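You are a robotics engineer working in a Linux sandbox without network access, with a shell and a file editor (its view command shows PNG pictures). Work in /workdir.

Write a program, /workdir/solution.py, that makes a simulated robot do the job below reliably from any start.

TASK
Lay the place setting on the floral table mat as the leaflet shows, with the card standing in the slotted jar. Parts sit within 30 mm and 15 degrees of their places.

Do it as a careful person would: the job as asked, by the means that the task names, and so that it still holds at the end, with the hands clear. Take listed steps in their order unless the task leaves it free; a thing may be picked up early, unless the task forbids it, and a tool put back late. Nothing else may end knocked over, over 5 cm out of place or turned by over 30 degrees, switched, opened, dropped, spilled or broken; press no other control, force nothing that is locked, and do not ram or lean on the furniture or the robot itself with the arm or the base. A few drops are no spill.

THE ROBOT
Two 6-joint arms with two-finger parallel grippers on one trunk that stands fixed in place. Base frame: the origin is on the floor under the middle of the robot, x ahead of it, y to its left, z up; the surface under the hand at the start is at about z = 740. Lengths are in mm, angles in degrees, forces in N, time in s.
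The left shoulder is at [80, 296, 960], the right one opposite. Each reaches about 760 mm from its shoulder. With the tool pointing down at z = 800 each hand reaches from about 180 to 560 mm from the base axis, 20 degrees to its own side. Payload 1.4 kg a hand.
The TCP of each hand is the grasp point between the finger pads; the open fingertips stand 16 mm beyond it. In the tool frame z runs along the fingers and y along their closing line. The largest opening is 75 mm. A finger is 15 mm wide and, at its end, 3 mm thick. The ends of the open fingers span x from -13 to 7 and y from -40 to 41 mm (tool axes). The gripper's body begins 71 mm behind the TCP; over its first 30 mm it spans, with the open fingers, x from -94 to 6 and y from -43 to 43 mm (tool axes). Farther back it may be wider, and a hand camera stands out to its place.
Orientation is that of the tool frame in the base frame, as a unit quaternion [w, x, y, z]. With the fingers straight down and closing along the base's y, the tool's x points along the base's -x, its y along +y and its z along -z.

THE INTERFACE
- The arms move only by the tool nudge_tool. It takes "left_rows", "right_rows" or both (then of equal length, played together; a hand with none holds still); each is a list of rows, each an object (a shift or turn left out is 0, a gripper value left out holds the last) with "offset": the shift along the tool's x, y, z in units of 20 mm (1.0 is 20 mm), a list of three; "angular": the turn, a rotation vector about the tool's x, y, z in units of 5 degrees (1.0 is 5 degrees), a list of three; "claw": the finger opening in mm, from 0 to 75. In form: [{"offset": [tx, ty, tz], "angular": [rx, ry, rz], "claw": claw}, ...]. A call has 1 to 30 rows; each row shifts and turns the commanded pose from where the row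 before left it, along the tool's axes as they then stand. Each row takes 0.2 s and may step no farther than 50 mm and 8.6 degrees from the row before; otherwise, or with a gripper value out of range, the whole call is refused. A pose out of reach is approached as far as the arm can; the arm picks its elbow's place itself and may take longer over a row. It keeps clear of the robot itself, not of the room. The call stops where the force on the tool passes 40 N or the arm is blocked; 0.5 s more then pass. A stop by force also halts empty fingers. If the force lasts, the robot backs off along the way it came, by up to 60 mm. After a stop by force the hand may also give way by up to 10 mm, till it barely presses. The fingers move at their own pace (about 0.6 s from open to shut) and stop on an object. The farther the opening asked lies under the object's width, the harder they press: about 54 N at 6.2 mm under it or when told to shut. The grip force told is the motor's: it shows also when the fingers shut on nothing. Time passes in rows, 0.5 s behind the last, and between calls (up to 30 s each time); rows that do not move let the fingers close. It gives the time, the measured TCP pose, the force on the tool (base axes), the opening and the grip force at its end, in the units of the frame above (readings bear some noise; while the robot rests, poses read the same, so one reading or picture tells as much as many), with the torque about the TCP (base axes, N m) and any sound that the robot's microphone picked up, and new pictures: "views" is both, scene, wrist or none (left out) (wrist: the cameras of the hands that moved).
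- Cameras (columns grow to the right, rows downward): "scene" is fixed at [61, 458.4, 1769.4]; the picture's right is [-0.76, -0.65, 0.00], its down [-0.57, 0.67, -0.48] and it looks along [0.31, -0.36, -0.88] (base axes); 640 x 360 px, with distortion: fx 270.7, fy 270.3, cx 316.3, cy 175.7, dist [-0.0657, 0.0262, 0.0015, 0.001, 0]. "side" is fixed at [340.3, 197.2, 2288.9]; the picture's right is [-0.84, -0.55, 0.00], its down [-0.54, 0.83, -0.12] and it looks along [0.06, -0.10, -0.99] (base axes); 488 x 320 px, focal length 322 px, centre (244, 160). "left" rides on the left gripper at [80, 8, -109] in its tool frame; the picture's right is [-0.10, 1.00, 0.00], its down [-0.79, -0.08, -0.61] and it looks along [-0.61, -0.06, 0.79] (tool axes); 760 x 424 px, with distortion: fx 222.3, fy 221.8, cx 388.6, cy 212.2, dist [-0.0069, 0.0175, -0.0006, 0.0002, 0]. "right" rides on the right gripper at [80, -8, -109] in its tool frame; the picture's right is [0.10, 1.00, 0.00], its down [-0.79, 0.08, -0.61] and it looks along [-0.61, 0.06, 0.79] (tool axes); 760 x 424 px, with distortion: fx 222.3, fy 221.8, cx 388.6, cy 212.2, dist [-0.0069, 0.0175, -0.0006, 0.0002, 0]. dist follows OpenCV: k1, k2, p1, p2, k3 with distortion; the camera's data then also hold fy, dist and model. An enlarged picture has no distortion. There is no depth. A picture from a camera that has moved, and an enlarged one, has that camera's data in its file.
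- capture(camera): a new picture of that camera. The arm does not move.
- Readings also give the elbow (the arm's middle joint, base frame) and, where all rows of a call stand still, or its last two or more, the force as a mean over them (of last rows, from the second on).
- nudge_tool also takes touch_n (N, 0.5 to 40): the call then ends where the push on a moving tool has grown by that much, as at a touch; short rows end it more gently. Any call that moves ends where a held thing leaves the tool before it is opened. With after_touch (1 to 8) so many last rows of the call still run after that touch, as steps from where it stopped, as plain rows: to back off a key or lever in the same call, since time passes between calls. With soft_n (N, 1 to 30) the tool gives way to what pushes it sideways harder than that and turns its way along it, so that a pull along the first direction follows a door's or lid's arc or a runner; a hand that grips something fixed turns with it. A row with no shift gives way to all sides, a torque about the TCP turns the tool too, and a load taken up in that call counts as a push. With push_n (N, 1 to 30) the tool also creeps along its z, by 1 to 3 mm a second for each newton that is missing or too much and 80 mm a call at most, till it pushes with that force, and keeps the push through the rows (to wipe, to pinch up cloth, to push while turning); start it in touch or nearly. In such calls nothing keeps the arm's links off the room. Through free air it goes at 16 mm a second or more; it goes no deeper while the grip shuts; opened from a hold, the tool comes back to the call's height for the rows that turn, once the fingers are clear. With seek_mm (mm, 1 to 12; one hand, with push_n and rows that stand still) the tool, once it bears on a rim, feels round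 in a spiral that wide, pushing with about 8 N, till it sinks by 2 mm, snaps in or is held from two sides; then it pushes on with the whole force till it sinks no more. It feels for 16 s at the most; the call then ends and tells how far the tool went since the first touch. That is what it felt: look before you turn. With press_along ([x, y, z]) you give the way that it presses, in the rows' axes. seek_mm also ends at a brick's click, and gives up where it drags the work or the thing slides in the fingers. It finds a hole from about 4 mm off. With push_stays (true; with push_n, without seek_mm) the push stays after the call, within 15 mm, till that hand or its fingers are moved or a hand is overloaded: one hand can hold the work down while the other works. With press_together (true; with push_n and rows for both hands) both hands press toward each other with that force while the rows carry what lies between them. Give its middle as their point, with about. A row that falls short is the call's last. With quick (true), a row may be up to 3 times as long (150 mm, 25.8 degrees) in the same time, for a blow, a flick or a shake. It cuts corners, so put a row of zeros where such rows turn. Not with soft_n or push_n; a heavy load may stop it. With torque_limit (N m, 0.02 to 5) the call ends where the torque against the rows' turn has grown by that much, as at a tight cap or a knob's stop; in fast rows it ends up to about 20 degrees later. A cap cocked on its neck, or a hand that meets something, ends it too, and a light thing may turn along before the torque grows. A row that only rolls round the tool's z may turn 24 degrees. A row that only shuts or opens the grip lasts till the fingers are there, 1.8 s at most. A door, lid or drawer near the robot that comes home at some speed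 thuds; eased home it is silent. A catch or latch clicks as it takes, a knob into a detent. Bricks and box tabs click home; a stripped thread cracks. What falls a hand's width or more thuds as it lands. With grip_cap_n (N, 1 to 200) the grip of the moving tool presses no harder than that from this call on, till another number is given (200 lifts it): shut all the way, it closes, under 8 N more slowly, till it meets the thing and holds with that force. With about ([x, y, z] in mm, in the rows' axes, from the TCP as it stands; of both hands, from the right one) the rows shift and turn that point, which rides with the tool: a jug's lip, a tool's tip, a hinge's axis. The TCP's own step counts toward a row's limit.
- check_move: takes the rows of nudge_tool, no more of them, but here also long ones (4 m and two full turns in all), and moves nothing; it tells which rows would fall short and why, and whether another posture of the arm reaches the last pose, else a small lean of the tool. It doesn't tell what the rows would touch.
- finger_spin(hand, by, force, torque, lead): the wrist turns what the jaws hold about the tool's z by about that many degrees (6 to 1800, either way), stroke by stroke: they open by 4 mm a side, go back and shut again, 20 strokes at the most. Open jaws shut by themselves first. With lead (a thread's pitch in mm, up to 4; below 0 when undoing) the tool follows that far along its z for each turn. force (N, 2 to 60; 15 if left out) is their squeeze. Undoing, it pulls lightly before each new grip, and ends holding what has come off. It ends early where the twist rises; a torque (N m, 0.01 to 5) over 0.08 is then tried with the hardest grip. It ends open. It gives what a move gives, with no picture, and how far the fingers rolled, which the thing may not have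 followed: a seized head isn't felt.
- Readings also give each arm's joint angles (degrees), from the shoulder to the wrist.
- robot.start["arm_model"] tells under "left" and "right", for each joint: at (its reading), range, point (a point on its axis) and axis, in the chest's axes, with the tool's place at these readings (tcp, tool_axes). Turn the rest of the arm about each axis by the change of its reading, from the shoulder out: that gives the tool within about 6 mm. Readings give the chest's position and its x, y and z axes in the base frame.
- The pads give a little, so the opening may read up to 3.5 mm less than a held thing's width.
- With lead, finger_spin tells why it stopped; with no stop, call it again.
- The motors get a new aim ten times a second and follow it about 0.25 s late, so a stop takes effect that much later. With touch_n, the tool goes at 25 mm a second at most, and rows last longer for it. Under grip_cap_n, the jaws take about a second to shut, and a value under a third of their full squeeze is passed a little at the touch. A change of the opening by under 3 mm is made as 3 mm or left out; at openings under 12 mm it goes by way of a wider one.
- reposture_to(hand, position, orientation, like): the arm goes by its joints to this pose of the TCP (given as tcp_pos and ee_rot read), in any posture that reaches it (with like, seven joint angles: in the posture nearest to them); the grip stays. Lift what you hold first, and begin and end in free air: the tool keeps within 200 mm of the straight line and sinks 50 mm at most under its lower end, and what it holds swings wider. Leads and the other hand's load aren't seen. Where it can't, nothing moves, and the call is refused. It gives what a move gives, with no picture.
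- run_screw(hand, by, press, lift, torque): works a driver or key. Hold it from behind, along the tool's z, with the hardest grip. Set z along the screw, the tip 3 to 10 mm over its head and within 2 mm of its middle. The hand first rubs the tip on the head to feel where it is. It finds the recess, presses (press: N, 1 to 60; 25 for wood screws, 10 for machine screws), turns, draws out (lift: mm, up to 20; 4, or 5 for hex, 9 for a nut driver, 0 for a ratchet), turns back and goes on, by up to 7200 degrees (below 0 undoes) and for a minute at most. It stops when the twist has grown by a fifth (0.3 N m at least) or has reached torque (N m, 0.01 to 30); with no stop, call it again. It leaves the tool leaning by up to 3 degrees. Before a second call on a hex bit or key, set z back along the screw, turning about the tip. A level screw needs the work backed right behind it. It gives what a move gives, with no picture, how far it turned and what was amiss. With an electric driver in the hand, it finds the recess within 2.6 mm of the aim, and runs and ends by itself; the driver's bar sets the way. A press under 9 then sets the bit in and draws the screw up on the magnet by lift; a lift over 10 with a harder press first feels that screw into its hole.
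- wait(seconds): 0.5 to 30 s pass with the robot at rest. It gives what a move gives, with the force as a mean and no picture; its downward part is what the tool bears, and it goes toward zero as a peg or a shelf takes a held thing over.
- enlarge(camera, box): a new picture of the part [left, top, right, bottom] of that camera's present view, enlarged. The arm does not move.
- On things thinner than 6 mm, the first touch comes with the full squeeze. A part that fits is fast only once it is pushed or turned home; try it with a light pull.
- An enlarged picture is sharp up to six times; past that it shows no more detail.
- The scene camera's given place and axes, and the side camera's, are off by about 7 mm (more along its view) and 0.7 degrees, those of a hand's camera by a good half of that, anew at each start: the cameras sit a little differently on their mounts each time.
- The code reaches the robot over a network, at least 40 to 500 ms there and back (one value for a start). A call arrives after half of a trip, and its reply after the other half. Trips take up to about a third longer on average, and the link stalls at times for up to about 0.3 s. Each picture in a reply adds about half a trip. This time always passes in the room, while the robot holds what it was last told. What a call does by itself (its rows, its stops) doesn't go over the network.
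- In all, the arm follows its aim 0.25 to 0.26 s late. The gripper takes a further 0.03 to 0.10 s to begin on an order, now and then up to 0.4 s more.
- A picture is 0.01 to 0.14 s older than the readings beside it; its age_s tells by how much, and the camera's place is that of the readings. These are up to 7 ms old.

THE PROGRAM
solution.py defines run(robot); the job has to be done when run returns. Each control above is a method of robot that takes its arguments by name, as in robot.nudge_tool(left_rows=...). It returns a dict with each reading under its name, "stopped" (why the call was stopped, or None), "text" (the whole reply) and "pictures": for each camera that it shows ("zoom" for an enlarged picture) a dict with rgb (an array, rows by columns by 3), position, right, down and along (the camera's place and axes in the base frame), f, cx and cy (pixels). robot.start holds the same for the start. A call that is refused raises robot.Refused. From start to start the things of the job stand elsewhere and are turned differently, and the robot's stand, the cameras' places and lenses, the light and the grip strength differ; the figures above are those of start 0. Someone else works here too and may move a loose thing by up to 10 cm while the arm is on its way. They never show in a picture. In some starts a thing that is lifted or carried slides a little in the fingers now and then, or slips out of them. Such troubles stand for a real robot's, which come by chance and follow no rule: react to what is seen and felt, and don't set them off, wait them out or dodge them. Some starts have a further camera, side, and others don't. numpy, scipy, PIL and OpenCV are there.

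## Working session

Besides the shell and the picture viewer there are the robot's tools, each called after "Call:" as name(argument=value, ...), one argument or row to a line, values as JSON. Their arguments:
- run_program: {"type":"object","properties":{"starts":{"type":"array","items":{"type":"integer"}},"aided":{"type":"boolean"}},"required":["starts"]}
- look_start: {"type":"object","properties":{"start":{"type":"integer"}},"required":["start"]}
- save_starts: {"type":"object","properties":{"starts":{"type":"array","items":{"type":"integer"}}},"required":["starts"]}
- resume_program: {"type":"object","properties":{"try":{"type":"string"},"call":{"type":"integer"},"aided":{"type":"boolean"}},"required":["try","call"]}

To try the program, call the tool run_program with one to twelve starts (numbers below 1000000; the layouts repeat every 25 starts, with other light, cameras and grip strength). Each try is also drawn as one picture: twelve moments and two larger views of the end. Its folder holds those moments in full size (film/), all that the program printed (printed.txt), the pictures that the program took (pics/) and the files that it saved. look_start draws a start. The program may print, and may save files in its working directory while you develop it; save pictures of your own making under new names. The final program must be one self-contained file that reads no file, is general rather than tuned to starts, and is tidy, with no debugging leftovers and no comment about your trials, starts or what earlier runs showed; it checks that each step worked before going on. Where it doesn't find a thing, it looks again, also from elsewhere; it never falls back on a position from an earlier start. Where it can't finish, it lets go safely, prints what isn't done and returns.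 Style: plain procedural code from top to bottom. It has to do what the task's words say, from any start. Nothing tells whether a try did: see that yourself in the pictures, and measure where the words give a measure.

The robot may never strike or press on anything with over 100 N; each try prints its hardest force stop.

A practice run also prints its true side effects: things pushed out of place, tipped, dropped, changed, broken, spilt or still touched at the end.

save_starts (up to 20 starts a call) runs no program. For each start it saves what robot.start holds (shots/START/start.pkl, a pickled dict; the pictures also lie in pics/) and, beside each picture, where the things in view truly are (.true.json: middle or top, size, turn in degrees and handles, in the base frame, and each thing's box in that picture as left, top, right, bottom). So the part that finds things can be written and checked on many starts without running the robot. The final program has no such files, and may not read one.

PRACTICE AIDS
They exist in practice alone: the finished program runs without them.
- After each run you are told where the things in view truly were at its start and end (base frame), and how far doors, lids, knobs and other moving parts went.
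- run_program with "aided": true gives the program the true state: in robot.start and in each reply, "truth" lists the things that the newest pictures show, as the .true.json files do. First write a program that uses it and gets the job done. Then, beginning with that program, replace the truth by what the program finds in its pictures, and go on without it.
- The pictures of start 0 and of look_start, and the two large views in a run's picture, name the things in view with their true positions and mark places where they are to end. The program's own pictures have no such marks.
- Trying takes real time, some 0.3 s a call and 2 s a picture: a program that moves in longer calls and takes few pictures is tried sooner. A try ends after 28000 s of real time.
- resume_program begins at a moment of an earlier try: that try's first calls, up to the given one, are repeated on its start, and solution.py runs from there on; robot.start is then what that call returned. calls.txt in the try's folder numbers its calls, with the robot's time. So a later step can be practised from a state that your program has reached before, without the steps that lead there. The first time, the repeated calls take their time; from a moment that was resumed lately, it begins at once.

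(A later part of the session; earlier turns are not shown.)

```bash
cd /workdir && grep -v '^#' runs/018_start5/log.txt | cut -c1-200 | grep -v '^search @2[0-9] ' | tail -95
```

```text
gauge [-4.8 -1.8  0.   0.   0.  -0.2]
search @32 fork v2 0.66 seen1.0 [512 395 757 -90] err[-3  0 -1] yaw-0 next[0.46] (3s)
search @36 big plate v2 0.80 seen0.9 [322 350 770   0] err[-3  0  0] next[] (1s)
plan_move @36 big plate   r c  17 last q[ 47  69  78 -31 -51  72]->[ -8  44 135  -7 -70  11] mis0 at[  21. -122.   15.] out0 (1s)
glance @40 big plate 0.89 seen0.9 moved[-1.  0.] [321 350 770   0] err[-4  0  0] (0s)
take @45 big plate True width 3.4 (0s)
glance @48 big plate none (0s)
search @56 big plate v2 0.89 seen1.0 [348 -56 745 -20] err[ 0 -1  0] next[] (1s)
lay @56 big plate DONE off [  7.  -3.   0. -20.] (6s)
search @60 small plate v2 0.80 seen0.9 [ 249 -419  770    0] err[-2  3  0] next[] (0s)
plan_move @60 small plate l c   4 last q[-60  76  58 -16  38 -71]->[-18  46 122 -19  58 -34] mis0 at[16. 92. 14.] out33 (1s)
glance @63 small plate 0.82 seen0.8 moved[-1. -0.] [ 248 -419  770    0] err[-3  3  0] (0s)
take @69 small plate True width 3.4 (0s)
glance @72 small plate 0.36 seen0.6 moved[3. 1.] [352 -55 777  10] err[ 1  5 -1] tilt3 (0s)
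search @80 small plate v2 0.52 seen1.0 [348 -58 749   0] err[-2  0  0] next[] (1s)
lay @80 small plate DONE off [ 7. -5.  0.  0.] (6s)
search @85 bowl v2 0.80 seen1.0 [ 505 -359  740    0] err[-2  0  0] next[] (1s)
plan_move @85 bowl        r c   2 last q[-21  29 114  19 -10  66]->[ 23  18 127  20 -15  50] mis0 at[-61. -11.  58.] out0 (12s)
glance @87 bowl 0.91 seen0.9 moved[-1. -0.] [ 504 -359  740    0] err[-2  0  0] (0s)
take @92 bowl True width 4.6 (0s)
glance @95 bowl 0.53 seen0.7 moved[ 0. -9.] [341 -63 778  60] err[-6 -3  0] tilt3 (0s)
search @103 bowl v2 0.51 seen1.0 [347 -57 753   0] err[0 1 0] next[0.25] (1s)
lay @103 bowl DONE off [ 6. -4.  0.  0.] (17s)
search @108 spoon v2 0.77 seen1.0 [ 649  310  745 -100] err[-2  0  6] yaw1 next[0.35] (3s)
plan_move @108 spoon       l c  42 via [292. 147. 180.] q[  9  69  52  35   9 -72]->[-14  28 130  16  25 -15] mis0 at[-10.  -6.  19.] out0 (11s)
glance @114 spoon 0.84 seen0.9 moved[1. 1.] [ 650  311  740 -100] err[-1  1  0] yaw0 (0s)
take @119 spoon False width 30.0 (0s)
search @123 spoon v2 0.83 seen1.0 [667 308 741 -99] err[-1  1  1] yaw-1 next[0.47] (3s)
plan_move @123 spoon       l c  47 via [292. 147. 180.] q[  8  76  39  42   8 -73]->[-14  28 130  16  25 -15] mis0 at[-10.  -6.  19.] out0 (11s)
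glance @126 spoon 0.82 seen0.9 moved[-1. -1.] [666 307 740 -99] err[-2  0  0] yaw-1 (0s)
take @131 spoon False width 30.0 (0s)
search @135 spoon v2 0.84 seen1.0 [674 306 745 -99] err[-2  2  5] yaw-0 next[0.64] (3s)
plan_move @135 spoon       l c  49 via [442.  97. 150.] q[  5  72  44  38  -2 -77]->[-18  54  78  42  27  10] mis0 at[-7. -6. 20.] out0 (10s)
glance @137 spoon 0.83 seen0.9 moved[-0. -2.] [674 305 742 -98] err[-3  0  3] yaw0 (0s)
take @142 spoon False width 30.0 (0s)
search @146 spoon v2 0.81 seen1.0 [694 302 745 -97] err[-3  1  5] yaw-2 next[0.53] (3s)
plan_move @146 spoon       l c  63 via [442.  97. 150.] q[  1  78  32  43 -15 -82]->[-17  46  95  21  29   5] mis0 at[-4. -6. 20.] out0 (10s)
glance @148 spoon 0.87 seen1.0 moved[-0. -5.] [694 298 742 -96] err[-3 -4  3] yaw-1 (0s)
take @153 spoon False width 30.0 (0s)
search @157 spoon v2 0.83 seen1.0 [702 299 746 -98] err[-3 -1  6] yaw1 next[0.49] (4s)
plan_move @157 spoon       l c 101 via [292. 147. 180.] q[   9   77   42   32   16 -101]->[-13  46 104  47  29  -4] mis30 at[-15.  -6.  19.] out0 (10s)
glance @161 spoon 0.81 seen0.8 moved[2. 3.] [704 303 741 -97] err[-1  2  2] yaw1 (0s)
take @166 spoon False width 30.0 (0s)
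search @170 spoon v2 0.74 seen1.0 [718 303 741 -83] err[-1  1  1] yaw-1 next[0.43] (4s)
plan_move @170 spoon       l c 105 via [392. 147.  -0.] q[ 8 79 36 30 36 75]->[-43  31 130  -5 -41 -24] mis15 at[-23.  -6.  20.] out0 (11s)
glance @173 spoon none (0s)
take @177 spoon False width 30.0 (0s)
search @181 spoon v2 0.72 seen1.0 [742 309 746 -69] err[-4  2  7] yaw3 next[] (3s)
plan_move @181 spoon       l c 106 via [292. 147. 180.] q[  12   81   36   30   18 -110]->[-13  61  81  68  29   2] mis15 at[-42.  -5.  19.] out0 (12s)
glance @184 spoon 0.82 seen0.8 moved[0. 0.] [742 309 745 -70] err[-3  2  5] yaw2 (0s)
take @189 spoon False width 30.0 (0s)
search @193 spoon v2 0.75 seen1.0 [744 308 745 -72] err[-5  2  5] yaw1 next[0.4] (3s)
plan_move @193 spoon       l c 113 via [392. 247.  30.] q[10 81 38 16 41 64]->[-33  35 132   0 -53 -44] mis15 at[-27.  -5.  18.] out0 (10s)
glance @194 spoon none (0s)
take @198 spoon False width 30.0 (0s)
search @202 spoon v2 0.72 seen1.0 [761 312 750 -67] err[-7 -1 11] yaw1 next[0.22] (3s)
plan_move @202 spoon       l c 122 via [392. 247.  30.] q[ 8 85 29 20 35 59]->[-33  35 132   0 -53 -44] mis15 at[-27.  -5.  18.] out0 (11s)
glance @206 spoon none (0s)
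take @210 spoon False width 30.0 (0s)
UNFINISHED the spoon does not come to lie in its place
search @214 fork v2 0.66 seen1.0 [512 396 759 -90] err[-2  0  2] yaw0 next[0.39] (3s)
plan_move @214 fork        l c  18 last q[ 8 54 75 51  1 99]->[-30  33 117  30   2 -29] mis0 at[-10.   0.  16.] out0 (3s)
glance @216 fork 0.70 seen1.0 moved[1. 0.] [514 396 755 -91] err[-1  1 -2] yaw-0 (0s)
take @220 fork True width 11.5 (0s)
glance @223 fork 0.76 seen0.5 moved[ 3. -1.] [316 127 770   0] err[ 3 -2 -4] yaw0 (0s)
search @231 fork v2 0.63 seen1.0 [313 127 744   0] err[ 0 -1 -1] yaw0 next[0.42] (3s)
lay @231 fork DONE off [-1.  0.  0.  0.] (14s)
search @236 glass v2 0.70 seen1.0 [ 684 -483  740    0] err[-2 -1  0] next[] (0s)
plan_move @236 glass       r c  10 last q[-20  63  56   9 -17  -8]->[ -2  27 118   3 -45 -46] mis0 at[ 0.  0. 78.] out0 (2s)
glance @238 glass none (0s)
take @242 glass True width 59.8 (0s)
glance @245 glass none (0s)
search @253 glass v2 0.53 seen1.0 [ 481 -225  745    0] err[-2  0  0] next[] (0s)
lay @253 glass DONE off [ 0. -2.  0.  0.] (34s)
search @258 jar v2 0.84 seen1.0 [522 226 740 -21] err[-1  1  0] yaw1 next[0.48] (1s)
plan_move @258 jar         l c   2 last q[-13  55  74  51   2  98]->[-27  58  66  56   2  64] mis0 at[ 0.  0. 25.] out0 (2s)
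glance @260 jar 0.83 seen1.0 moved[ 1. -2.] [523 224 740 -21] err[ 0 -1  0] yaw0 (0s)
take @264 jar True width 44.6 (0s)
glance @266 jar 0.73 seen0.8 moved[0. 2.] [481 119 770   1] err[-1 -1  0] yaw1 (0s)
search @274 jar v2 0.65 seen1.0 [481 119 745   0] err[-1  0  0] yaw-0 next[0.43] (1s)
lay @274 jar DONE off [-1.  2.  0. -0.] (7s)
search @278 card v2 0.66 seen1.0 [603 205 747  15] err[0 1 0] yaw0 next[0.21] (2s)
plan_move @278 card        l c   7 last q[   3   68   51   54   31 -103]->[ -7  45  89  42  32 -97] mis0 at[ 0.  0. 52.] out0 (1s)
glance @282 card 0.47 seen1.0 moved[-0. -4.] [603 200 747  14] err[ 0 -4  0] yaw-1 (0s)
take @286 card True width 0.5 (0s)
slot_card @294 False (0s)
search @304 card v2 0.23 seen1.0 [613 207 747  15] err[-25  -8  22] yaw-0 tilt115 next[] (2s)
search @310 card v3 0.40 seen0.9 [643 218 747  14] err[ 5  3 22] yaw-0 tilt115 next[0.19] (3s)
search @314 card v2 0.29 seen1.0 [624 215 747  15] err[-14   0  22] yaw-0 tilt115 next[] (2s)
search @331 card v8 0.36 seen1.0 [510 471 747 -90] err[-128  256   22] yaw75 tilt115 next[0.35] (4s)
search @336 card v2 0.22 seen1.0 [523 476 747 -91] err[-115  262   22] yaw74 tilt115 next[] (2s)
search @340 card v2 0.21 seen0.8 [636 206 747 -21] err[-3 -9 22] yaw-36 tilt115 next[] (2s)
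```

```bash
cd /workdir && grep -A14 'plan_move @108' runs/018_start5/log.txt | cut -c1-200; echo; grep -A12 'plan_move @106' runs/018_start0/log.txt | cut -c1-200;  grep -A12 'plan_move @126' runs/018_start0/log.txt | cut -c1-200; echo;  grep -A22 'plan_move @278' runs/018_start5/log.txt | cut -c1-200
```

```text
plan_move @108 spoon       l c  42 via [292. 147. 180.] q[  9  69  52  35   9 -72]->[-14  28 130  16  25 -15] mis0 at[-10.  -6.  19.] out0 (11s)
#109 t289 l n23 [627.1 321.8 798.9] miss [ 0.  -1.6 -1.2] q [  9.  60.  60.  37.   9. -72.] F [-2.5, 0.5, -0.7] op 30.2 0.0   ['stops so far: 1']
#110 t290 l n2 [626.1 324.3 796.7] miss [-1.   0.9 -3.4] q [ 10.  60.  61.  36.   9. -72.] F [1.4, 0.3, -0.5] op 30.2 0.0   ['stops so far: 1']
#111 t291 l n2 [626.5 323.3 798.3] miss [-0.6 -0.1 -1.8] q [ 10.  60.  60.  36.   9. -72.] F [-0.1, -0.6, -0.1] op 30.2 0.1   ['stops so far: 1']
#112 t292 l n2 [627.6 323.2 802.1] miss [ 0.5 -0.2  2. ] q [  9.  60.  61.  36.   9. -71.] F [0.4, 0.4, -0.1] op 30.2 0.0   ['stops so far: 1']
#113 t293 l n2 [627.5 323.6 801.8] miss [0.4 0.2 1.7] q [ 10.  60.  61.  36.   9. -71.] F [0.6, 0.1, 0.5] op 30.2 0.0   ['stops so far: 1']
#114 enlarge {'camera': 'left', 'box': [140, 0, 617, 266]}
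glance @114 spoon 0.84 seen0.9 moved[1. 1.] [ 650  311  740 -100] err[-1  1  0] yaw0 (0s)
#115 t294 l n1 [629.6 325.1 802.7] miss [1.5 0.1 2.7] q [ 10.  61.  59.  37.   9. -71.] F [-4.8, -0.9, 0.8] op 30.2 0.1   ['stops so far: 1']
#116 t296 l n6 [648.6 323.6 763.1] miss [2.5 1.8 4.1] q [  9.  70.  50.  36.   9. -71.] F [-2.7, 0.7, 0.2] op 30.2 0.0   ['stops so far: 1']
#117 t297 l n1 [651.1 322.6 765. ] miss [5.  0.8 6.1] q [  9.  70.  50.  36.   9. -72.] F [-2.0, -0.4, 0.5] op 0.0 38.1   ['stops so far: 1']
#118 t298 l n1 [650.6 323.1 764.5] miss [4.5 1.3 5.6] q [  9.  70.  49.  37.   9. -72.] F [0.0, 0.0, -0.2] op 30.0 0.1   ['stops so far: 1']
#119 t300 l n8 [628.4 324.2 797.9] miss [ 0.3 -0.8 -2.2] q [ 10.  61.  59.  37.   9. -71.] F [1.8, -0.7, 0.3] op 30.0 0.1   ['stops so far: 1']
take @119 spoon False width 30.0 (0s)
#120 t302 l n5 [571.1 325.7 872.8] miss [ 0.1  0.1 -0.5] q [ 14.  49.  65.  56.  19. -99.] F [2.6, 0.9, 0.6] op 30.0 0.1   ['stops so far: 1']

plan_move @106 spoon       l c  38 via [ 398. -252.   -0.] q[ -4  70  53  23 -19 -67]->[-61  68  53  23 -16 -65] mis0 at[-19.   6.  20.] out0 (19s)
#107 t280 l n22 [662.1 258.9 792.6] miss [-0.8 -0.1 -2.6] q [ -5.  60.  65.  21. -20. -68.] F [2.5, 0.0, -0.2] op 29.5 0.1   
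#108 t281 l n2 [663.3 258.8 794.8] miss [ 0.4 -0.1 -0.4] q [ -6.  59.  65.  22. -20. -69.] F [1.6, -0.7, -0.8] op 29.5 0.2   
#109 enlarge {'camera': 'left', 'box': [160, 0, 575, 231]}
glance @109 spoon 0.82 seen0.8 moved[5. 2.] [708 287 740  59] err[2 3 0] yaw-1 (0s)
#110 t283 l n1 [666.6 260.6 795.5] miss [-0.5 -1.2  0.3] q [ -5.  60.  64.  22. -19. -67.] F [0.5, -0.2, 0.1] op 29.5 0.0   
#111 t284 l n6 [694.6 272.2 764.8] miss [ 2.1 -1.9  4.7] q [ -4.  71.  51.  24. -18. -66.] F [-2.9, 1.3, 1.3] op 29.5 0.0   
#112 t285 l n1 [694.7 272.2 764.7] miss [ 2.2 -1.9  4.6] q [ -4.  71.  50.  24. -18. -66.] F [-1.9, 0.2, 1.1] op 10.6 53.9   
#113 t287 l n6 [693.7 273.5 783.5] miss [ 1.3 -0.6 -1.6] q [ -4.  69.  49.  27. -18. -65.] F [1.5, -0.7, -0.6] op 10.6 54.3   
take @113 spoon True width 10.6 (0s)
#114 t289 l n2 [692.2 274.1 799.7] miss [-0.3  0.1 -5.3] q [ -3.  67.  48.  30. -18. -66.] F [-4.1, -0.1, -0.5] op 10.6 53.9   
#115 t291 l n2 [691.5 274.1 823.6] miss [-0.9  0.  -1.4] q [ -3.  65.  47.  33. -18. -65.] F [7.4, -0.3, -2.0] op 10.6 53.5   
#116 t293 l n2 [692.  274.7 839.7] miss [-0.4  0.7 -5.3] q [ -3.  65.  44.  37. -18. -65.] F [-2.2, 0.9, -0.8] op 10.6 54.5   
plan_move @126 spoon       l c  59 via [399. 148.  -0.] q[ -3  75  39  35  -8 -65]->[-15  24 139 -10  16 -25] mis0 at[-40.   6.  20.] out0 (15s)
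#127 t335 l n25 [666.4 245.9 798.6] miss [ 1.4 -2.1 -0. ] q [ -3.  64.  54.  32.  -8. -66.] F [-2.6, -1.2, 0.9] op 29.5 0.0   
#128 t336 l n2 [664.5 247.8 795.1] miss [-0.5 -0.2 -3.6] q [ -3.  63.  55.  31.  -8. -65.] F [5.0, -0.5, -0.8] op 29.5 0.0   
#129 t337 l n2 [664.2 249.4 797.7] miss [-0.8  1.4 -1. ] q [ -3.  63.  55.  32.  -8. -66.] F [1.0, 0.2, -1.2] op 29.5 0.0   
#130 t338 l n2 [665.6 248.1 800.4] miss [0.6 0.1 1.8] q [ -3.  63.  54.  32.  -8. -66.] F [-0.4, -0.1, 0.2] op 29.5 0.0   
#131 t339 l n2 [665.4 248.7 800. ] miss [0.4 0.7 1.4] q [ -3.  63.  54.  32.  -8. -66.] F [-1.4, 0.4, -0.5] op 29.5 0.1   
#132 enlarge {'camera': 'left', 'box': [168, 22, 584, 254]}
glance @132 spoon 0.82 seen0.9 moved[2. 3.] [716 286 740  58] err[1 2 0] yaw-1 (0s)
#133 t340 l n1 [666.1 251.6 800.7] miss [-0.8  0.4  2.1] q [ -3.  64.  53.  33.  -7. -65.] F [0.9, 0.6, -0.1] op 29.5 0.0   
#134 t342 l n6 [690.9 255.3 764.7] miss [ 0.9 -0.5  4.4] q [ -2.  76.  37.  36.  -7. -65.] F [-4.3, 0.0, 1.8] op 29.5 0.3   
#135 t344 l n1 [693.4 255.3 766.2] miss [ 3.4 -0.5  6. ] q [ -2.  77.  35.  37.  -7. -65.] F [-0.1, -0.2, -0.4] op 0.0 42.2   
#136 t344 l n1 [696.6 253.9 765.4] miss [ 6.6 -1.8  5.1] q [ -2.  76.  37.  35.  -7. -65.] F [2.1, -1.6, 0.3] op 29.9 0.0   
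#137 t347 l n8 [667.9 251.  797.2] miss [ 1.  -0.2 -1.4] q [ -3.  64.  53.  32.  -7. -65.] F [4.6, -0.1, -0.5] op 30.1 0.1   

plan_move @278 card        l c   7 last q[   3   68   51   54   31 -103]->[ -7  45  89  42  32 -97] mis0 at[ 0.  0. 52.] out0 (1s)
#279 t729 l n30 [549.7 189.2 846.2] miss [-47.3 -37.2   8.3] q [ -2.  62.  46.  68.  20. -63.] F [-6.0, 0.2, -0.2] op 25.7 0.0   ['stops so far: 1']
#280 t731 l n7 [598.4 229.1 837.6] miss [ 1.4  2.8 -0.4] q [   6.   64.   49.   61.   31. -100.] F [-1.1, -0.3, 0.3] op 25.7 0.0   ['stops so far: 1']
#281 t732 l n2 [597.2 226.3 836.5] miss [ 0.2 -0.1 -1.4] q [   6.   64.   50.   60.   31. -100.] F [5.8, 2.1, -1.0] op 25.7 0.1   ['stops so far: 1']
#282 enlarge {'camera': 'left', 'box': [224, 70, 552, 253]}
glance @282 card 0.47 seen1.0 moved[-0. -4.] [603 200 747  14] err[ 0 -4  0] yaw-1 (0s)
#283 t733 l n1 [596.2 222.1 837.1] miss [-0.8 -0.  -0.9] q [   5.   64.   49.   61.   31. -100.] F [-1.6, -0.5, 0.9] op 25.7 0.1   ['stops so far: 1']
#284 t735 l n6 [601.4 200.3 798.5] miss [-1.1 -0.  -0.5] q [   3.   68.   50.   55.   31. -102.] F [-3.1, -0.6, 0.2] op 25.7 0.0   ['stops so far: 1']
#285 t736 l n1 [602.3 200.5 798.4] miss [-0.2  0.1 -0.6] q [   3.   69.   49.   55.   31. -102.] F [0.3, 0.3, 0.5] op 0.5 53.6   ['stops so far: 1']
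#286 t738 l n6 [602.  202.8 821.7] miss [-0.4  2.4 -2.3] q [   3.   66.   49.   58.   31. -102.] F [-0.3, 0.1, -0.8] op 0.5 52.8   ['stops so far: 1']
take @286 card True width 0.5 (0s)
#287 t741 l n13 [482.5 119.6 853.3] miss [1.9 0.8 1.4] q [ -7.  42.  87.  46.  32. -97.] F [0.8, 0.1, 0.0] op 0.5 53.0   ['stops so far: 1']
#288 t742 l n2 [481.4 119.4 846.9] miss [0.8 0.7 1. ] q [ -7.  43.  88.  45.  32. -97.] F [-0.2, -0.8, 0.4] op 0.5 53.2   ['stops so far: 1']
#289 t743 l n2 [480.9 119.4 846.4] miss [0.3 0.7 0.5] q [ -7.  43.  88.  45.  32. -97.] F [0.8, -0.6, -0.2] op 0.5 52.8   ['stops so far: 1']
#290 t744 l n2 [480.2 119.  844.6] miss [-0.4  0.3 -1.4] q [ -7.  43.  88.  45.  31. -97.] F [2.9, 0.6, -0.5] op 0.5 53.5   ['stops so far: 1']
#291 t745 l n2 [479.9 119.4 843.5] miss [-0.7  0.7 -2.5] q [ -7.  43.  88.  45.  32. -97.] F [-1.9, -0.1, -0.1] op 0.5 53.4   ['stops so far: 1']
#292 t746 l n2 [479.8 118.7 844.2] miss [-0.8  0.  -1.8] q [ -7.  43.  88.  45.  32. -97.] F [-0.7, 0.6, -0.5] op 0.5 53.0   ['stops so far: 1']
#293 t747 l n2 [480.6 118.5 846.5] miss [-0.  -0.2  0.6] q [ -7.  43.  87.  46.  32. -97.] F [-0.8, -0.1, -0.5] op 0.5 52.9   ['stops so far: 1']
#294 enlarge {'camera': 'left', 'box': [318, 152, 466, 235]}
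slot_card @294 False (0s)
#295 t750 l n13 [602.3 201.7 821.1] miss [-0.1  1.3 -2.9] q [   3.   66.   49.   58.   31. -102.] F [-0.4, -1.2, 1.2] op 0.5 53.1   ['stops so far: 1']
#296 t752 l n6 [603.2 201.  811.2] miss [0.7 0.7 9.2] q [   3.   67.   50.   56.   31. -102.] F [3.9, 1.3, 3.0] op 0.5 52.8   ['stops so far: 1']
#297 t753 l n1 [603.6 203.  811.2] miss [ 1.1  2.7 12.3] q [   3.   67.   50.   56.   32. -102.] F [1.4, 0.9, 3.9] op 0.5 52.7   ['stops so far: 1']
```

```bash
cd /workdir && for s in 17 23; do echo == $s; grep -v '^#' runs/018_start$s/log.txt | cut -c1-170 | grep -v '^search\|^glance' | tail -60; done
```

```text
== 17
calibration 24.453372523 [0.32, 0.41, 0.18, 0.92, 0.17, 0.35, 0.32, 0.67, 0.25, 0.16, 0.15, 0.22, 0.15, 0.2, 0.12, 0.25]
left [ -0.4   0.6  -0.2  -5.5   0.4  -1.2 -13.8   2.    1.3   0.2  -1.5  -0.   -0.4  -4.1  -3.7   0.3   0.2   0.    0.    0.   -0.1   0.9]
right [ 0.   0.3  0.3  0.1 -0.3  0.4 13.8 -2.  -1.  -0.  -1.2  0.  -0.4 -3.3 -2.4  0.5 -0.1  0.   0.   0.1  0.2  0.5]
gauge [10.3 -2.8  0.   0.   0.   0.1]
plan_move @71 big plate   r c  14 last q[ 56  68  83 -40 -31  75]->[  4  46 136 -35 -64  30] mis0 at[  21. -122.   15.] out20 (1s)
take @87 big plate True width 3.9 (0s)
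carry @92 FAILED (3s)
plan_move @102 big plate   r c  14 last q[ 54  69  80 -38 -33  74]->[  4  46 136 -35 -64  30] mis0 at[  21. -122.   15.] out1 (1s)
take @116 big plate True width 3.5 (0s)
lay @127 big plate DONE off [-5.  2.  0. -0.] (13s)
plan_move @131 small plate l c   4 last q[-55  71  70 -14  40 -68]->[-10  47 119   1  60 -21] mis0 at[16. 92. 14.] out17 (2s)
take @140 small plate True width 3.5 (0s)
lay @150 small plate DONE off [-7. -2.  0. -0.] (7s)
plan_move @155 bowl        r c   2 last q[ -7  22 127  14   1  93]->[ 37  18 128  17  -4  78] mis0 at[-61.  11.  58.] out0 (9s)
take @162 bowl True width 6.6 (0s)
lay @172 bowl DONE off [ 1. -4.  0. -0.] (14s)
plan_move @177 spoon       l c  61 via [456. 348. -60.] q[  9  63  64  45 -12 102]->[ -7  55  86  50 -24  51] mis0 at[-5. -3. 18.] out0 (10s)
take @185 spoon True width 11.7 (0s)
plan_move @198 spoon       l c  13 last q[10 54 78 61 14 69]->[-57  66  51  52  -2 -58] mis0 at[-12.   3.  19.] out0 (7s)
take @204 spoon True width 11.3 (0s)
lay @217 spoon DONE off [2. 1. 0. 1.] (35s)
plan_move @222 fork        l c  17 last q[ 10  60  66  58 -13 102]->[-19  42 105  50   4 -18] mis0 at[-8.  0. 17.] out0 (3s)
take @231 fork True width 11.3 (0s)
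lay @244 fork DONE off [ 0. -1.  0. -0.] (14s)
plan_move @249 glass       r c   1 last q[-25  47  76  57   1  95]->[11 44 80 56  0 91] mis0 at[ 0.  0. 78.] out0 (18s)
take @256 glass True width 59.3 (0s)
lay @267 glass DONE off [-0. -1.  0. -0.] (67s)
plan_move @272 jar         l c   4 last q[  3  67  50  62  -8 -47]->[-17  56  71  50   4  23] mis0 at[ 0.  0. 25.] out0 (2s)
take @279 jar True width 44.5 (0s)
lay @289 jar DONE off [-3.  1.  0. -2.] (7s)
plan_move @293 card        l c  81 last q[-5 77 38 29 26 85]->[-12  47  75  57  30  78] mis43 at[  0. -14.  52.] out0 (35s)
take @301 card True width 0.4 (0s)
slot_card @310 False (0s)
UNFINISHED the card is not to be found
cpu 358.091137863
== 23
calibration 20.529935099 [0.17, 0.15, 0.37, 0.08, 0.18, 0.36, 0.22, 0.22, 0.07, 0.14, 0.17, 0.13, 0.31, 0.29, 0.45, 0.18]
left [ 0.2  0.4 -0.   2.4 -0.7 -1.6  3.2  2.6 -0.2  0.2 -1.2  0.  -1.1  0.7  1.2  0.1 -0.2 -0.   0.1  0.1  0.2  0.4]
right [-0.2  0.4  0.   0.1 -2.1  1.8 -3.2 -2.6  0.  -0.1 -1.2 -0.   4.7 -1.3 -3.1  0.1  0.2  0.   0.   0.   0.3  0.7]
gauge [-4.  -0.6  0.   0.   0.   0.4]
plan_move @87 big plate   r c  37 last q[ 49  61 101 -49 -37  70]->[-12  54 108  24 -66 -11] mis0 at[  21. -122.   15.] out18 (8s)
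take @98 big plate True width 3.4 (0s)
plan_move @117 big plate NONE (6s)
UNFINISHED the arms find no way to move the big plate
plan_move @125 big plate NONE (0s)
UNFINISHED the big plate is in the way and cannot be moved
plan_move @133 big plate NONE (0s)
UNFINISHED the big plate is in the way and cannot be moved
plan_move @137 spoon       r c  36 last q[40 73 40 56 -4 64]->[ -2  34 116  31 -10  -4] mis0 at[-10.  -2.  18.] out0 (15s)
take @145 spoon False width 30.4 (0s)
plan_move @149 spoon       r c  36 last q[40 73 40 56 -4 64]->[ -2  34 116  31 -10  -4] mis0 at[-10.  -2.  18.] out0 (15s)
take @158 spoon False width 30.4 (0s)
plan_move @162 spoon       r c  36 last q[40 73 40 56 -4 64]->[ -2  34 116  31 -10  -4] mis0 at[-10.  -2.  18.] out0 (15s)
take @170 spoon False width 30.4 (0s)
plan_move @174 spoon       r c  36 last q[40 73 40 56 -4 64]->[ -2  34 116  31 -10  -4] mis0 at[-10.  -2.  18.] out0 (16s)
take @183 spoon False width 30.4 (0s)
plan_move @187 spoon       r c  36 last q[40 73 40 56 -4 64]->[ -2  34 116  31 -10  -4] mis0 at[-10.  -2.  18.] out0 (14s)
take @198 spoon False width 30.4 (0s)
plan_move @202 spoon       r c  36 last q[40 73 40 56 -4 64]->[ -2  34 116  31 -10  -4] mis0 at[-10.  -2.  18.] out0 (15s)
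take @211 spoon False width 30.4 (0s)
plan_move @215 spoon       r c  36 last q[40 73 40 56 -4 64]->[ -2  34 116  31 -10  -4] mis0 at[-10.  -2.  18.] out0 (14s)
take @223 spoon False width 30.4 (0s)
plan_move @227 spoon       r c  36 last q[40 73 40 56 -4 64]->[ -2  34 116  31 -10  -4] mis0 at[-10.  -2.  18.] out0 (12s)
take @237 spoon False width 30.4 (0s)
plan_move @241 spoon       r c  36 last q[40 73 40 56 -4 64]->[ -2  34 116  31 -10  -4] mis0 at[-10.  -2.  18.] out0 (12s)
take @249 spoon False width 30.4 (0s)
UNFINISHED the spoon does not come to lie in its place
plan_move @258 big plate NONE (0s)
UNFINISHED the big plate is in the way and cannot be moved
plan_move @263 glass       r c  15 last q[-24  77  43  -7 -30 -15]->[-13  48  92  22 -67 -73] mis0 at[ 0.  0. 78.] out0 (1s)
take @271 glass True width 60.0 (0s)
lay @281 glass DONE off [ 0. -1.  0. -0.] (10s)
plan_move @290 spoon       l c  30 last q[-29  53  78  46   1  -2]->[-13  53  81  44   1 -12] mis0 at[-34.   0.  16.] out0 (10s)
take @298 spoon False width 30.2 (0s)
plan_move @310 spoon       l c  31 last q[-33  60  64  55 -10  -7]->[-17  61  64  56 -10 -16] mis0 at[-10.  -2.  18.] out0 (7s)
take @319 spoon False width 30.2 (0s)
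plan_move @331 spoon       l c  26 last q[-23  28 125   2  14   0]->[-11  28 128  -2   8 -14] mis0 at[-87.   3.  20.] out0 (10s)
take @338 spoon True width 11.8 (0s)
plan_move @354 jar         l c   5 last q[ -4  41 101  16   0  -2]->[-27  60  62  39 -11 -34] mis0 at[ 0.  0. 25.] out0 (2s)
take @362 jar True width 44.9 (0s)
lay @373 jar DONE off [-3. -1.  0.  1.] (140s)
plan_move @377 card        l c  85 last q[-3 82 31 22 56 77]->[-17  50  81  18  57  58] mis33 at[  0. -28.  52.] out0 (26s)
take @383 card True width 0.4 (0s)
slot_card @396 True (1s)
UNFINISHED the card is not to be found
cpu 521.610654156
```

```bash
cd /workdir && grep -A34 'plan_move @87' runs/018_start23/log.txt | cut -c1-190; grep -B3 -A3 -m1 'stops so far' runs/018_start5/log.txt | cut -c1-330
```

```text
plan_move @87 big plate   r c  37 last q[ 49  61 101 -49 -37  70]->[-12  54 108  24 -66 -11] mis0 at[  21. -122.   15.] out18 (8s)
#88 t282 l n12 [ 252.6  395.6 1010.4] miss [0.5 2.6 1.2] q [ 25. -12. 107.  72.  -0.   0.] F [-0.8, -0.8, -1.9] op 75.0 0.1   ['hardest press of base, trunk or arm so far: 42 N', 'stops so f
#89 t287 r n23 [311.9 165.1 794.5] miss [-3.1  1.   0.7] q [ 47.  57. 107. -50. -39.  69.] F [0.1, 1.1, -0.5] op 24.0 0.1   ['hardest press of base, trunk or arm so far: 42 N', 'stops so far
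#90 t288 r n2 [316.8 165.  796. ] miss [1.8 0.9 2.2] q [ 46.  57. 107. -50. -39.  68.] F [1.1, 0.5, 0.9] op 24.0 0.1   ['hardest press of base, trunk or arm so far: 42 N', 'stops so far: 6']
#91 t290 r n2 [315.5 163.7 793.4] miss [ 0.5 -0.4 -0.4] q [ 46.  57. 107. -50. -39.  69.] F [-0.4, -0.6, 0.5] op 24.0 0.2   ['hardest press of base, trunk or arm so far: 42 N', 'stops so far
#92 enlarge {'camera': 'left', 'box': [0, 0, 502, 280]}
glance @92 big plate 0.90 seen0.7 moved[2. 1.] [296 313 770   0] err[0 4 0] (0s)
#93 t291 r n4 [315.8 189.  783. ] miss [ 0.6 -1.5 -1.6] q [ 49.  61. 101. -48. -37.  70.] F [-0.5, -1.3, 0.6] op 24.0 0.1   ['hardest press of base, trunk or arm so far: 42 N', 'stops so far
#94 t292 r n1 [316.4 190.4 786.1] miss [ 1.1 -0.1  1.5] q [ 49.  61. 100. -48. -37.  70.] F [-1.5, -0.7, 2.1] op 3.4 54.3   ['hardest press of base, trunk or arm so far: 42 N', 'stops so far
#95 t294 r n4 [317.  190.5 786.7] miss [1.6 0.9 5.1] q [ 49.  61. 100. -49. -37.  70.] F [0.0, 1.4, -6.2] op 3.4 53.5   ['hardest press of base, trunk or arm so far: 42 N', 'stops so far: 6'
#96 t295 r n3 [316.3 191.  789.9] miss [1.2 0.5 2.4] q [ 49.  61. 101. -49. -37.  70.] F [1.7, 1.5, -8.4] op 3.4 53.9   ['hardest press of base, trunk or arm so far: 42 N', 'stops so far: 6'
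#97 t296 r n4 [335.6 190.7 791.3] miss [2.7 0.3 3.7] q [ 47.  62.  97. -46. -39.  69.] F [2.0, 1.7, -8.0] op 3.4 54.3   ['hardest press of base, trunk or arm so far: 42 N', 'stops so far: 6'
#98 t298 r n5 [335.3 191.  812.1] miss [2.6 0.6 2.6] q [ 47.  58.  98. -43. -39.  69.] F [1.1, 0.6, -9.0] op 3.4 53.7   ['hardest press of base, trunk or arm so far: 42 N', 'stops so far: 6'
take @98 big plate True width 3.4 (0s)
#99 t304 r n27 [ 392.9 -221.   794.8] miss [-0.6 -0.4  0.9] q [-12.  49. 108.  29. -68. -12.] F [-1.1, 1.7, -6.0] op 3.4 54.2   ['hardest press of base, trunk or arm so far: 42 N', 'stops so
glance @99 big plate none (0s)
#100 t306 r n7 [ 394.1 -222.2  770.3] miss [ 0.6 -1.7  1.4] q [-12.  53. 108.  25. -67. -12.] F [-1.2, -0.1, -6.0] op 3.4 53.7   ['hardest press of base, trunk or arm so far: 42 N', 'stops s
#101 t308 r n4 [ 394.3 -221.8  766.5] miss [ 0.4 -2.6 -6. ] q [-12.  54. 108.  24. -66. -12.] F [0.0, -2.7, -1.5] op 3.4 54.8   ['hardest press of base, trunk or arm so far: 42 N', 'stops so
#102 t309 r n1 [ 394.  -222.2  766. ] miss [ 0.1 -3.  -6.5] q [-12.  54. 108.  24. -66. -12.] F [0.5, -0.4, -0.1] op 13.3 0.1   ['hardest press of base, trunk or arm so far: 42 N', 'stops so
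#103 t311 r n5 [ 389.8 -246.3  777.6] miss [ 0.6 -1.3 -4.7] q [-16.  54. 103.  38. -66. -22.] F [-1.1, 0.6, -0.7] op 13.4 0.2   ['hardest press of base, trunk or arm so far: 42 N', 'stops so
#104 t314 r n7 [ 362.8 -101.   989.5] miss [ 3.6 -4.   0.3] q [ 17.  16.  92.  59. -31.  23.] F [0.1, -1.3, -2.0] op 13.3 0.1   ['hardest press of base, trunk or arm so far: 42 N', 'stops so
#105 enlarge {'camera': 'right', 'box': [0, 0, 474, 264]}
#106 t317 r n10 [ 525.2 -220.8  909.9] miss [ 0.4 -2.2  1.1] q [ -7.  53.  61.  70. -40.  70.] F [-2.8, 0.8, 1.4] op 13.3 0.1   ['hardest press of base, trunk or arm so far: 42 N', 'stops so
#107 enlarge {'camera': 'right', 'box': [0, 0, 477, 266]}
search @107 big plate v2 0.39 seen1.0 [390 -56 770   0] err[ -2 -15  25] next[] (1s)
#108 t320 r n4 [ 398.  -167.   892.1] miss [ 1.9 -0.9  1.6] q [  6.  26.  99.  59. -18.  86.] F [2.5, -0.1, -0.1] op 13.3 0.2   ['hardest press of base, trunk or arm so far: 42 N', 'stops so
#109 capture {'camera': 'right'}
#110 t322 r n4 [387.4 -20.5 915.5] miss [-2.5  0.7  2.9] q [ 29.  42.  67.  78. -15.  93.] F [-0.6, 0.8, -0.2] op 13.3 0.1   ['hardest press of base, trunk or arm so far: 42 N', 'stops so fa
#111 capture {'camera': 'right'}
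#112 t327 r n19 [ 364.8 -180.9  913.8] miss [ 2.4 -1.   0.6] q [ 24.  30.  83.  77.  -7. -55.] F [-3.2, -0.5, -0.8] op 13.3 0.0   ['hardest press of base, trunk or arm so far: 42 N', 'stops 
#113 capture {'camera': 'right'}
search @113 big plate v3 0.85 seen1.0 [393 -40 745   0] err[0 0 0] next[] (1s)
#114 t331 r n10 [404.8  68.5 933.6] miss [1.7 2.  0.2] q [ 61.  48.  59.  61.  34. -75.] F [-1.6, -3.7, -0.6] op 13.3 0.0   ['hardest press of base, trunk or arm so far: 42 N', 'stops so far
#115 enlarge {'camera': 'right', 'box': [189, 0, 760, 318]}
#116 t334 r n9 [410.7 -82.  962.7] miss [ 0.6 -1.2  1.2] q [ 44.  30.  75.  63.  29. -25.] F [-1.2, -0.7, -0.3] op 13.3 0.1   ['hardest press of base, trunk or arm so far: 42 N', 'stops so f
#41 t116 r n4 [343.8 228.1 785.3] miss [0.6 0.  0.6] q [ 47.  69.  78. -29. -51.  71.] F [-1.2, -1.7, -0.4] op 24.0 0.0   
#42 t116 r n1 [344.3 228.9 784.9] miss [1.1 0.8 0.3] q [ 47.  69.  77. -29. -51.  71.] F [-0.7, -0.3, 0.6] op 3.4 53.1   
#43 t118 r n4 [344.  230.3 785.2] miss [0.4 2.8 3.6] q [ 47.  69.  77. -30. -51.  72.] F [0.0, 0.0, -5.3] op 3.4 53.2   
#44 t120 r n6 [343.4 223.5 786.3] miss [  0.5  -4.5 -23.5] q [ 47.  66.  80. -27. -49.  71.] F [-0.3, -0.6, -1.2] op 3.1 53.1  stopped in row 6 (right hand): the arm was blocked; the commanded pose is now the measured one ['stops so far: 1', 'stopped in row 6 (right hand): the arm was blocked; the commanded pose is now the measu
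#45 reposture_to {'hand': 'right', 'position': [342.32219178041646, 235.72151008348442, 866.8748796184126], 'like': [47.1, 66.3, 0.0, 79.7, -26.4, 41.1, 71.1], 'orientation': [-0.048421905548441176, -0.09717816713121125, 0.7639484921461828, 0.6360773728436268]}
take @45 big plate True width 3.4 (0s)
#46 t127 r n28 [ 315.2 -174.6  792.2] miss [-3.6 -0.8 -1.6] q [ -8.  38. 136.   1. -71.   9.] F [-1.1, 0.4, -4.9] op 3.4 52.5   ['stops so far: 1']
```

```bash
cd /workdir && grep -B2 -A26 'plan_move @137' runs/018_start23/log.txt | cut -c1-190; grep  -A22 'plan_move @290' runs/018_start23/log.txt | cut -c1-190;
```

```text
#137 enlarge {'camera': 'right', 'box': [125, 2, 760, 356]}
search @137 spoon v2 0.86 seen0.9 [454  88 740 -26] err[ 0  0 -5] yaw0 next[0.36] (3s)
plan_move @137 spoon       r c  36 last q[40 73 40 56 -4 64]->[ -2  34 116  31 -10  -4] mis0 at[-10.  -2.  18.] out0 (15s)
#138 t407 r n23 [440.   79.8 809.5] miss [ 0.4 -1.6  2.4] q [39. 66. 43. 60. -4. 64.] F [0.0, 0.2, 1.2] op 30.4 0.2   ['hardest press of base, trunk or arm so far: 42 N', 'stops so far: 6']
#139 t408 r n2 [440.5  82.1 807. ] miss [ 0.8  0.7 -0.2] q [39. 68. 41. 61. -4. 64.] F [-2.4, -2.3, -0.8] op 30.4 0.0   ['hardest press of base, trunk or arm so far: 42 N', 'stops so far: 6'
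#140 enlarge {'camera': 'left', 'box': [16, 23, 302, 183]}
#141 enlarge {'camera': 'right', 'box': [154, 0, 656, 280]}
glance @141 spoon 0.75 seen0.9 moved[2. 1.] [456  89 745 -25] err[3 2 0] yaw0 (1s)
#142 t411 r n1 [441.9  81.8 807.3] miss [-0.3 -1.   0.1] q [39. 68. 40. 61. -4. 63.] F [-1.0, -0.7, 0.2] op 30.4 0.0   ['hardest press of base, trunk or arm so far: 42 N', 'stops so far: 6']
#143 t412 r n6 [445.3  88.6 785.6] miss [-0.8 -2.7 22.5] q [40. 72. 36. 61. -4. 63.] F [2.0, -0.1, 7.8] op 30.5 0.7   ['hardest press of base, trunk or arm so far: 42 N', 'stops so far: 6']
#144 t413 r n1 [445.1  88.6 785.2] miss [-1.  -2.7 22.1] q [40. 73. 35. 61. -4. 63.] F [1.1, -2.0, 7.5] op 30.4 0.6   ['hardest press of base, trunk or arm so far: 42 N', 'stops so far: 6']
#145 t416 r n8 [441.   81.5 806.5] miss [-1.1 -1.3 -0.6] q [39. 68. 39. 62. -4. 63.] F [-2.4, -1.4, -0.5] op 30.4 0.0   ['hardest press of base, trunk or arm so far: 42 N', 'stops so far: 6'
take @145 spoon False width 30.4 (0s)
#146 t422 r n23 [505.4 151.4 895.9] miss [0.9 0.2 4.4] q [ 48.  65.  31.  53.  -2. -98.] F [-3.7, -5.0, -0.8] op 30.4 0.0   ['hardest press of base, trunk or arm so far: 42 N', 'stops so far
#147 enlarge {'camera': 'right', 'box': [253, 0, 760, 283]}
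#148 t424 r n6 [441.4 174.8 880.4] miss [-0.2 -1.5  1.6] q [ 66.  69.  41.  38.  47. -85.] F [1.5, 1.9, 0.3] op 30.4 0.0   ['hardest press of base, trunk or arm so far: 42 N', 'stops so far:
#149 enlarge {'camera': 'right', 'box': [257, 33, 760, 313]}
search @149 spoon v2 0.83 seen0.9 [452  89 747 -26] err[-1  0  2] yaw-0 next[] (3s)
plan_move @149 spoon       r c  36 last q[40 73 40 56 -4 64]->[ -2  34 116  31 -10  -4] mis0 at[-10.  -2.  18.] out0 (15s)
#150 t449 r n25 [438.3  80.2 807.7] miss [ 0.1 -2.4  0.5] q [40. 66. 44. 59. -4. 64.] F [-2.0, -1.3, 0.7] op 30.4 0.0   ['hardest press of base, trunk or arm so far: 42 N', 'stops so far: 6'
#151 t450 r n2 [438.9  82.7 809.4] miss [0.6 0.1 2.3] q [40. 67. 41. 61. -4. 64.] F [-3.3, -3.1, 0.1] op 30.4 0.1   ['hardest press of base, trunk or arm so far: 42 N', 'stops so far: 6']
#152 t451 r n2 [438.4  83.1 807.1] miss [ 0.2  0.5 -0.1] q [40. 66. 43. 59. -4. 64.] F [-2.7, -1.2, -0.2] op 30.4 0.1   ['hardest press of base, trunk or arm so far: 42 N', 'stops so far: 6'
#153 enlarge {'camera': 'left', 'box': [16, 23, 303, 182]}
#154 enlarge {'camera': 'right', 'box': [156, 0, 655, 279]}
glance @154 spoon 0.75 seen0.9 moved[3. 1.] [456  90 745 -25] err[3 2 0] yaw0 (1s)
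#155 t453 r n1 [441.3  82.7 807.7] miss [-0.5 -1.   0.6] q [40. 67. 42. 60. -4. 64.] F [-1.2, -0.6, 0.3] op 30.4 0.1   ['hardest press of base, trunk or arm so far: 42 N', 'stops so far: 6']
#156 t455 r n6 [444.4  89.1 785.2] miss [-1.4 -3.1 22.1] q [40. 72. 36. 61. -4. 64.] F [-1.2, -2.4, 7.4] op 30.5 1.1   ['hardest press of base, trunk or arm so far: 42 N', 'stops so far: 6']
#157 t456 r n1 [444.3  89.  784.9] miss [-1.5 -3.2 21.8] q [40. 73. 35. 61. -4. 64.] F [-1.3, -1.9, 7.2] op 30.4 0.8   ['hardest press of base, trunk or arm so far: 42 N', 'stops so far: 6']
#158 t458 r n8 [442.8  82.1 809.8] miss [ 1.  -1.6  2.6] q [39. 68. 38. 62. -4. 63.] F [2.2, 1.8, -0.1] op 30.4 0.0   ['hardest press of base, trunk or arm so far: 42 N', 'stops so far: 6']
plan_move @290 spoon       l c  30 last q[-29  53  78  46   1  -2]->[-13  53  81  44   1 -12] mis0 at[-34.   0.  16.] out0 (10s)
#291 t899 l n16 [424.3 108.  805.7] miss [ 2.5  3.9 -0.9] q [-28.  49.  75.  54.   1.  -1.] F [-0.2, 1.0, -0.4] op 30.2 0.1   ['hardest press of base, trunk or arm so far: 42 N', 'stops so f
#292 t930 l n2 [422.9 105.8 806. ] miss [ 1.1  1.6 -0.5] q [-29.  49.  75.  53.   1.  -2.] F [0.8, -0.5, 0.0] op 30.2 0.1   ['hardest press of base, trunk or arm so far: 42 N', 'stops so far
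#293 t931 l n2 [421.  105.2 806.5] miss [-0.8  1.1 -0.1] q [-29.  48.  76.  53.   2.  -2.] F [1.9, -1.3, 0.0] op 30.2 0.1   ['hardest press of base, trunk or arm so far: 42 N', 'stops so far
#294 enlarge {'camera': 'left', 'box': [129, 15, 620, 289]}
glance @294 spoon 0.97 seen0.7 moved[ 3. -0.] [456  89 745 -26] err[2 0 0] yaw-0 (0s)
#295 t932 l n1 [423.4 106.2 807.6] miss [-1.3  2.1  1. ] q [-28.  49.  75.  54.   2.  -1.] F [-1.2, 0.8, 0.1] op 30.2 0.1   ['hardest press of base, trunk or arm so far: 42 N', 'stops so far
#296 t934 l n6 [424.4 104.1 781. ] miss [-0.3  0.  19.4] q [-29.  52.  76.  50.   2.  -1.] F [-0.2, 0.5, 8.3] op 30.2 0.1   ['hardest press of base, trunk or arm so far: 42 N', 'stops so far
#297 t935 l n1 [424.5 104.2 781.2] miss [-0.2  0.1 19.6] q [-29.  52.  76.  50.   2.  -1.] F [-0.4, -0.2, 8.3] op 30.2 0.0   ['hardest press of base, trunk or arm so far: 42 N', 'stops so fa
#298 t937 l n8 [425.6 108.7 805.4] miss [ 0.9  4.7 -1.2] q [-28.  49.  74.  54.   2.  -1.] F [0.2, 0.5, -0.4] op 30.2 0.1   ['hardest press of base, trunk or arm so far: 42 N', 'stops so far
take @298 spoon False width 30.2 (0s)
#299 t940 l n10 [475.1  53.3 846.7] miss [2.1 4.  0. ] q [-40.  59.  49.  69. -10.  62.] F [2.2, -1.9, 0.0] op 30.2 0.0   ['hardest press of base, trunk or arm so far: 42 N', 'stops so far: 
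#300 enlarge {'camera': 'left', 'box': [173, 30, 492, 207]}
#301 t942 l n4 [382.  121.5 886.9] miss [5.3 2.9 0.7] q [-38.  22. 100.  47.  -5.  55.] F [2.2, -2.3, -0.4] op 30.2 0.0   ['hardest press of base, trunk or arm so far: 42 N', 'stops so far: 
#302 enlarge {'camera': 'left', 'box': [310, 73, 545, 204]}
search @302 spoon v2 0.85 seen0.9 [455  89 742 -25] err[ 0  0 -3] yaw0 next[0.38] (3s)
#303 t948 l n3 [413.6 207.3 852.4] miss [1.1 4.9 0.5] q [-29.  32.  98.  49. -17.  51.] F [-3.7, 2.7, 0.0] op 30.2 0.2   ['hardest press of base, trunk or arm so far: 42 N', 'stops so far: 6
#304 enlarge {'camera': 'left', 'box': [329, 9, 623, 174]}
#305 t953 l n7 [581.7 345.3 898.2] miss [2.  4.8 1. ] q [ -5.  37.  83.  27. -16.  67.] F [1.8, -1.2, 0.5] op 30.2 0.0   ['hardest press of base, trunk or arm so far: 42 N', 'stops so far: 6
#306 enlarge {'camera': 'left', 'box': [77, 140, 325, 278]}
search @306 jar v2 0.86 seen1.0 [494 277 740 -10] err[0 3 0] yaw0 next[] (1s)
#307 t956 l n8 [479.   73.2 903.8] miss [3.2 3.2 1. ] q [-34.  34.  78.  47.   0.  70.] F [1.9, -1.5, 0.0] op 30.2 0.0   ['hardest press of base, trunk or arm so far: 42 N', 'stops so far: 6
#308 enlarge {'camera': 'left', 'box': [135, 14, 440, 184]}
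```

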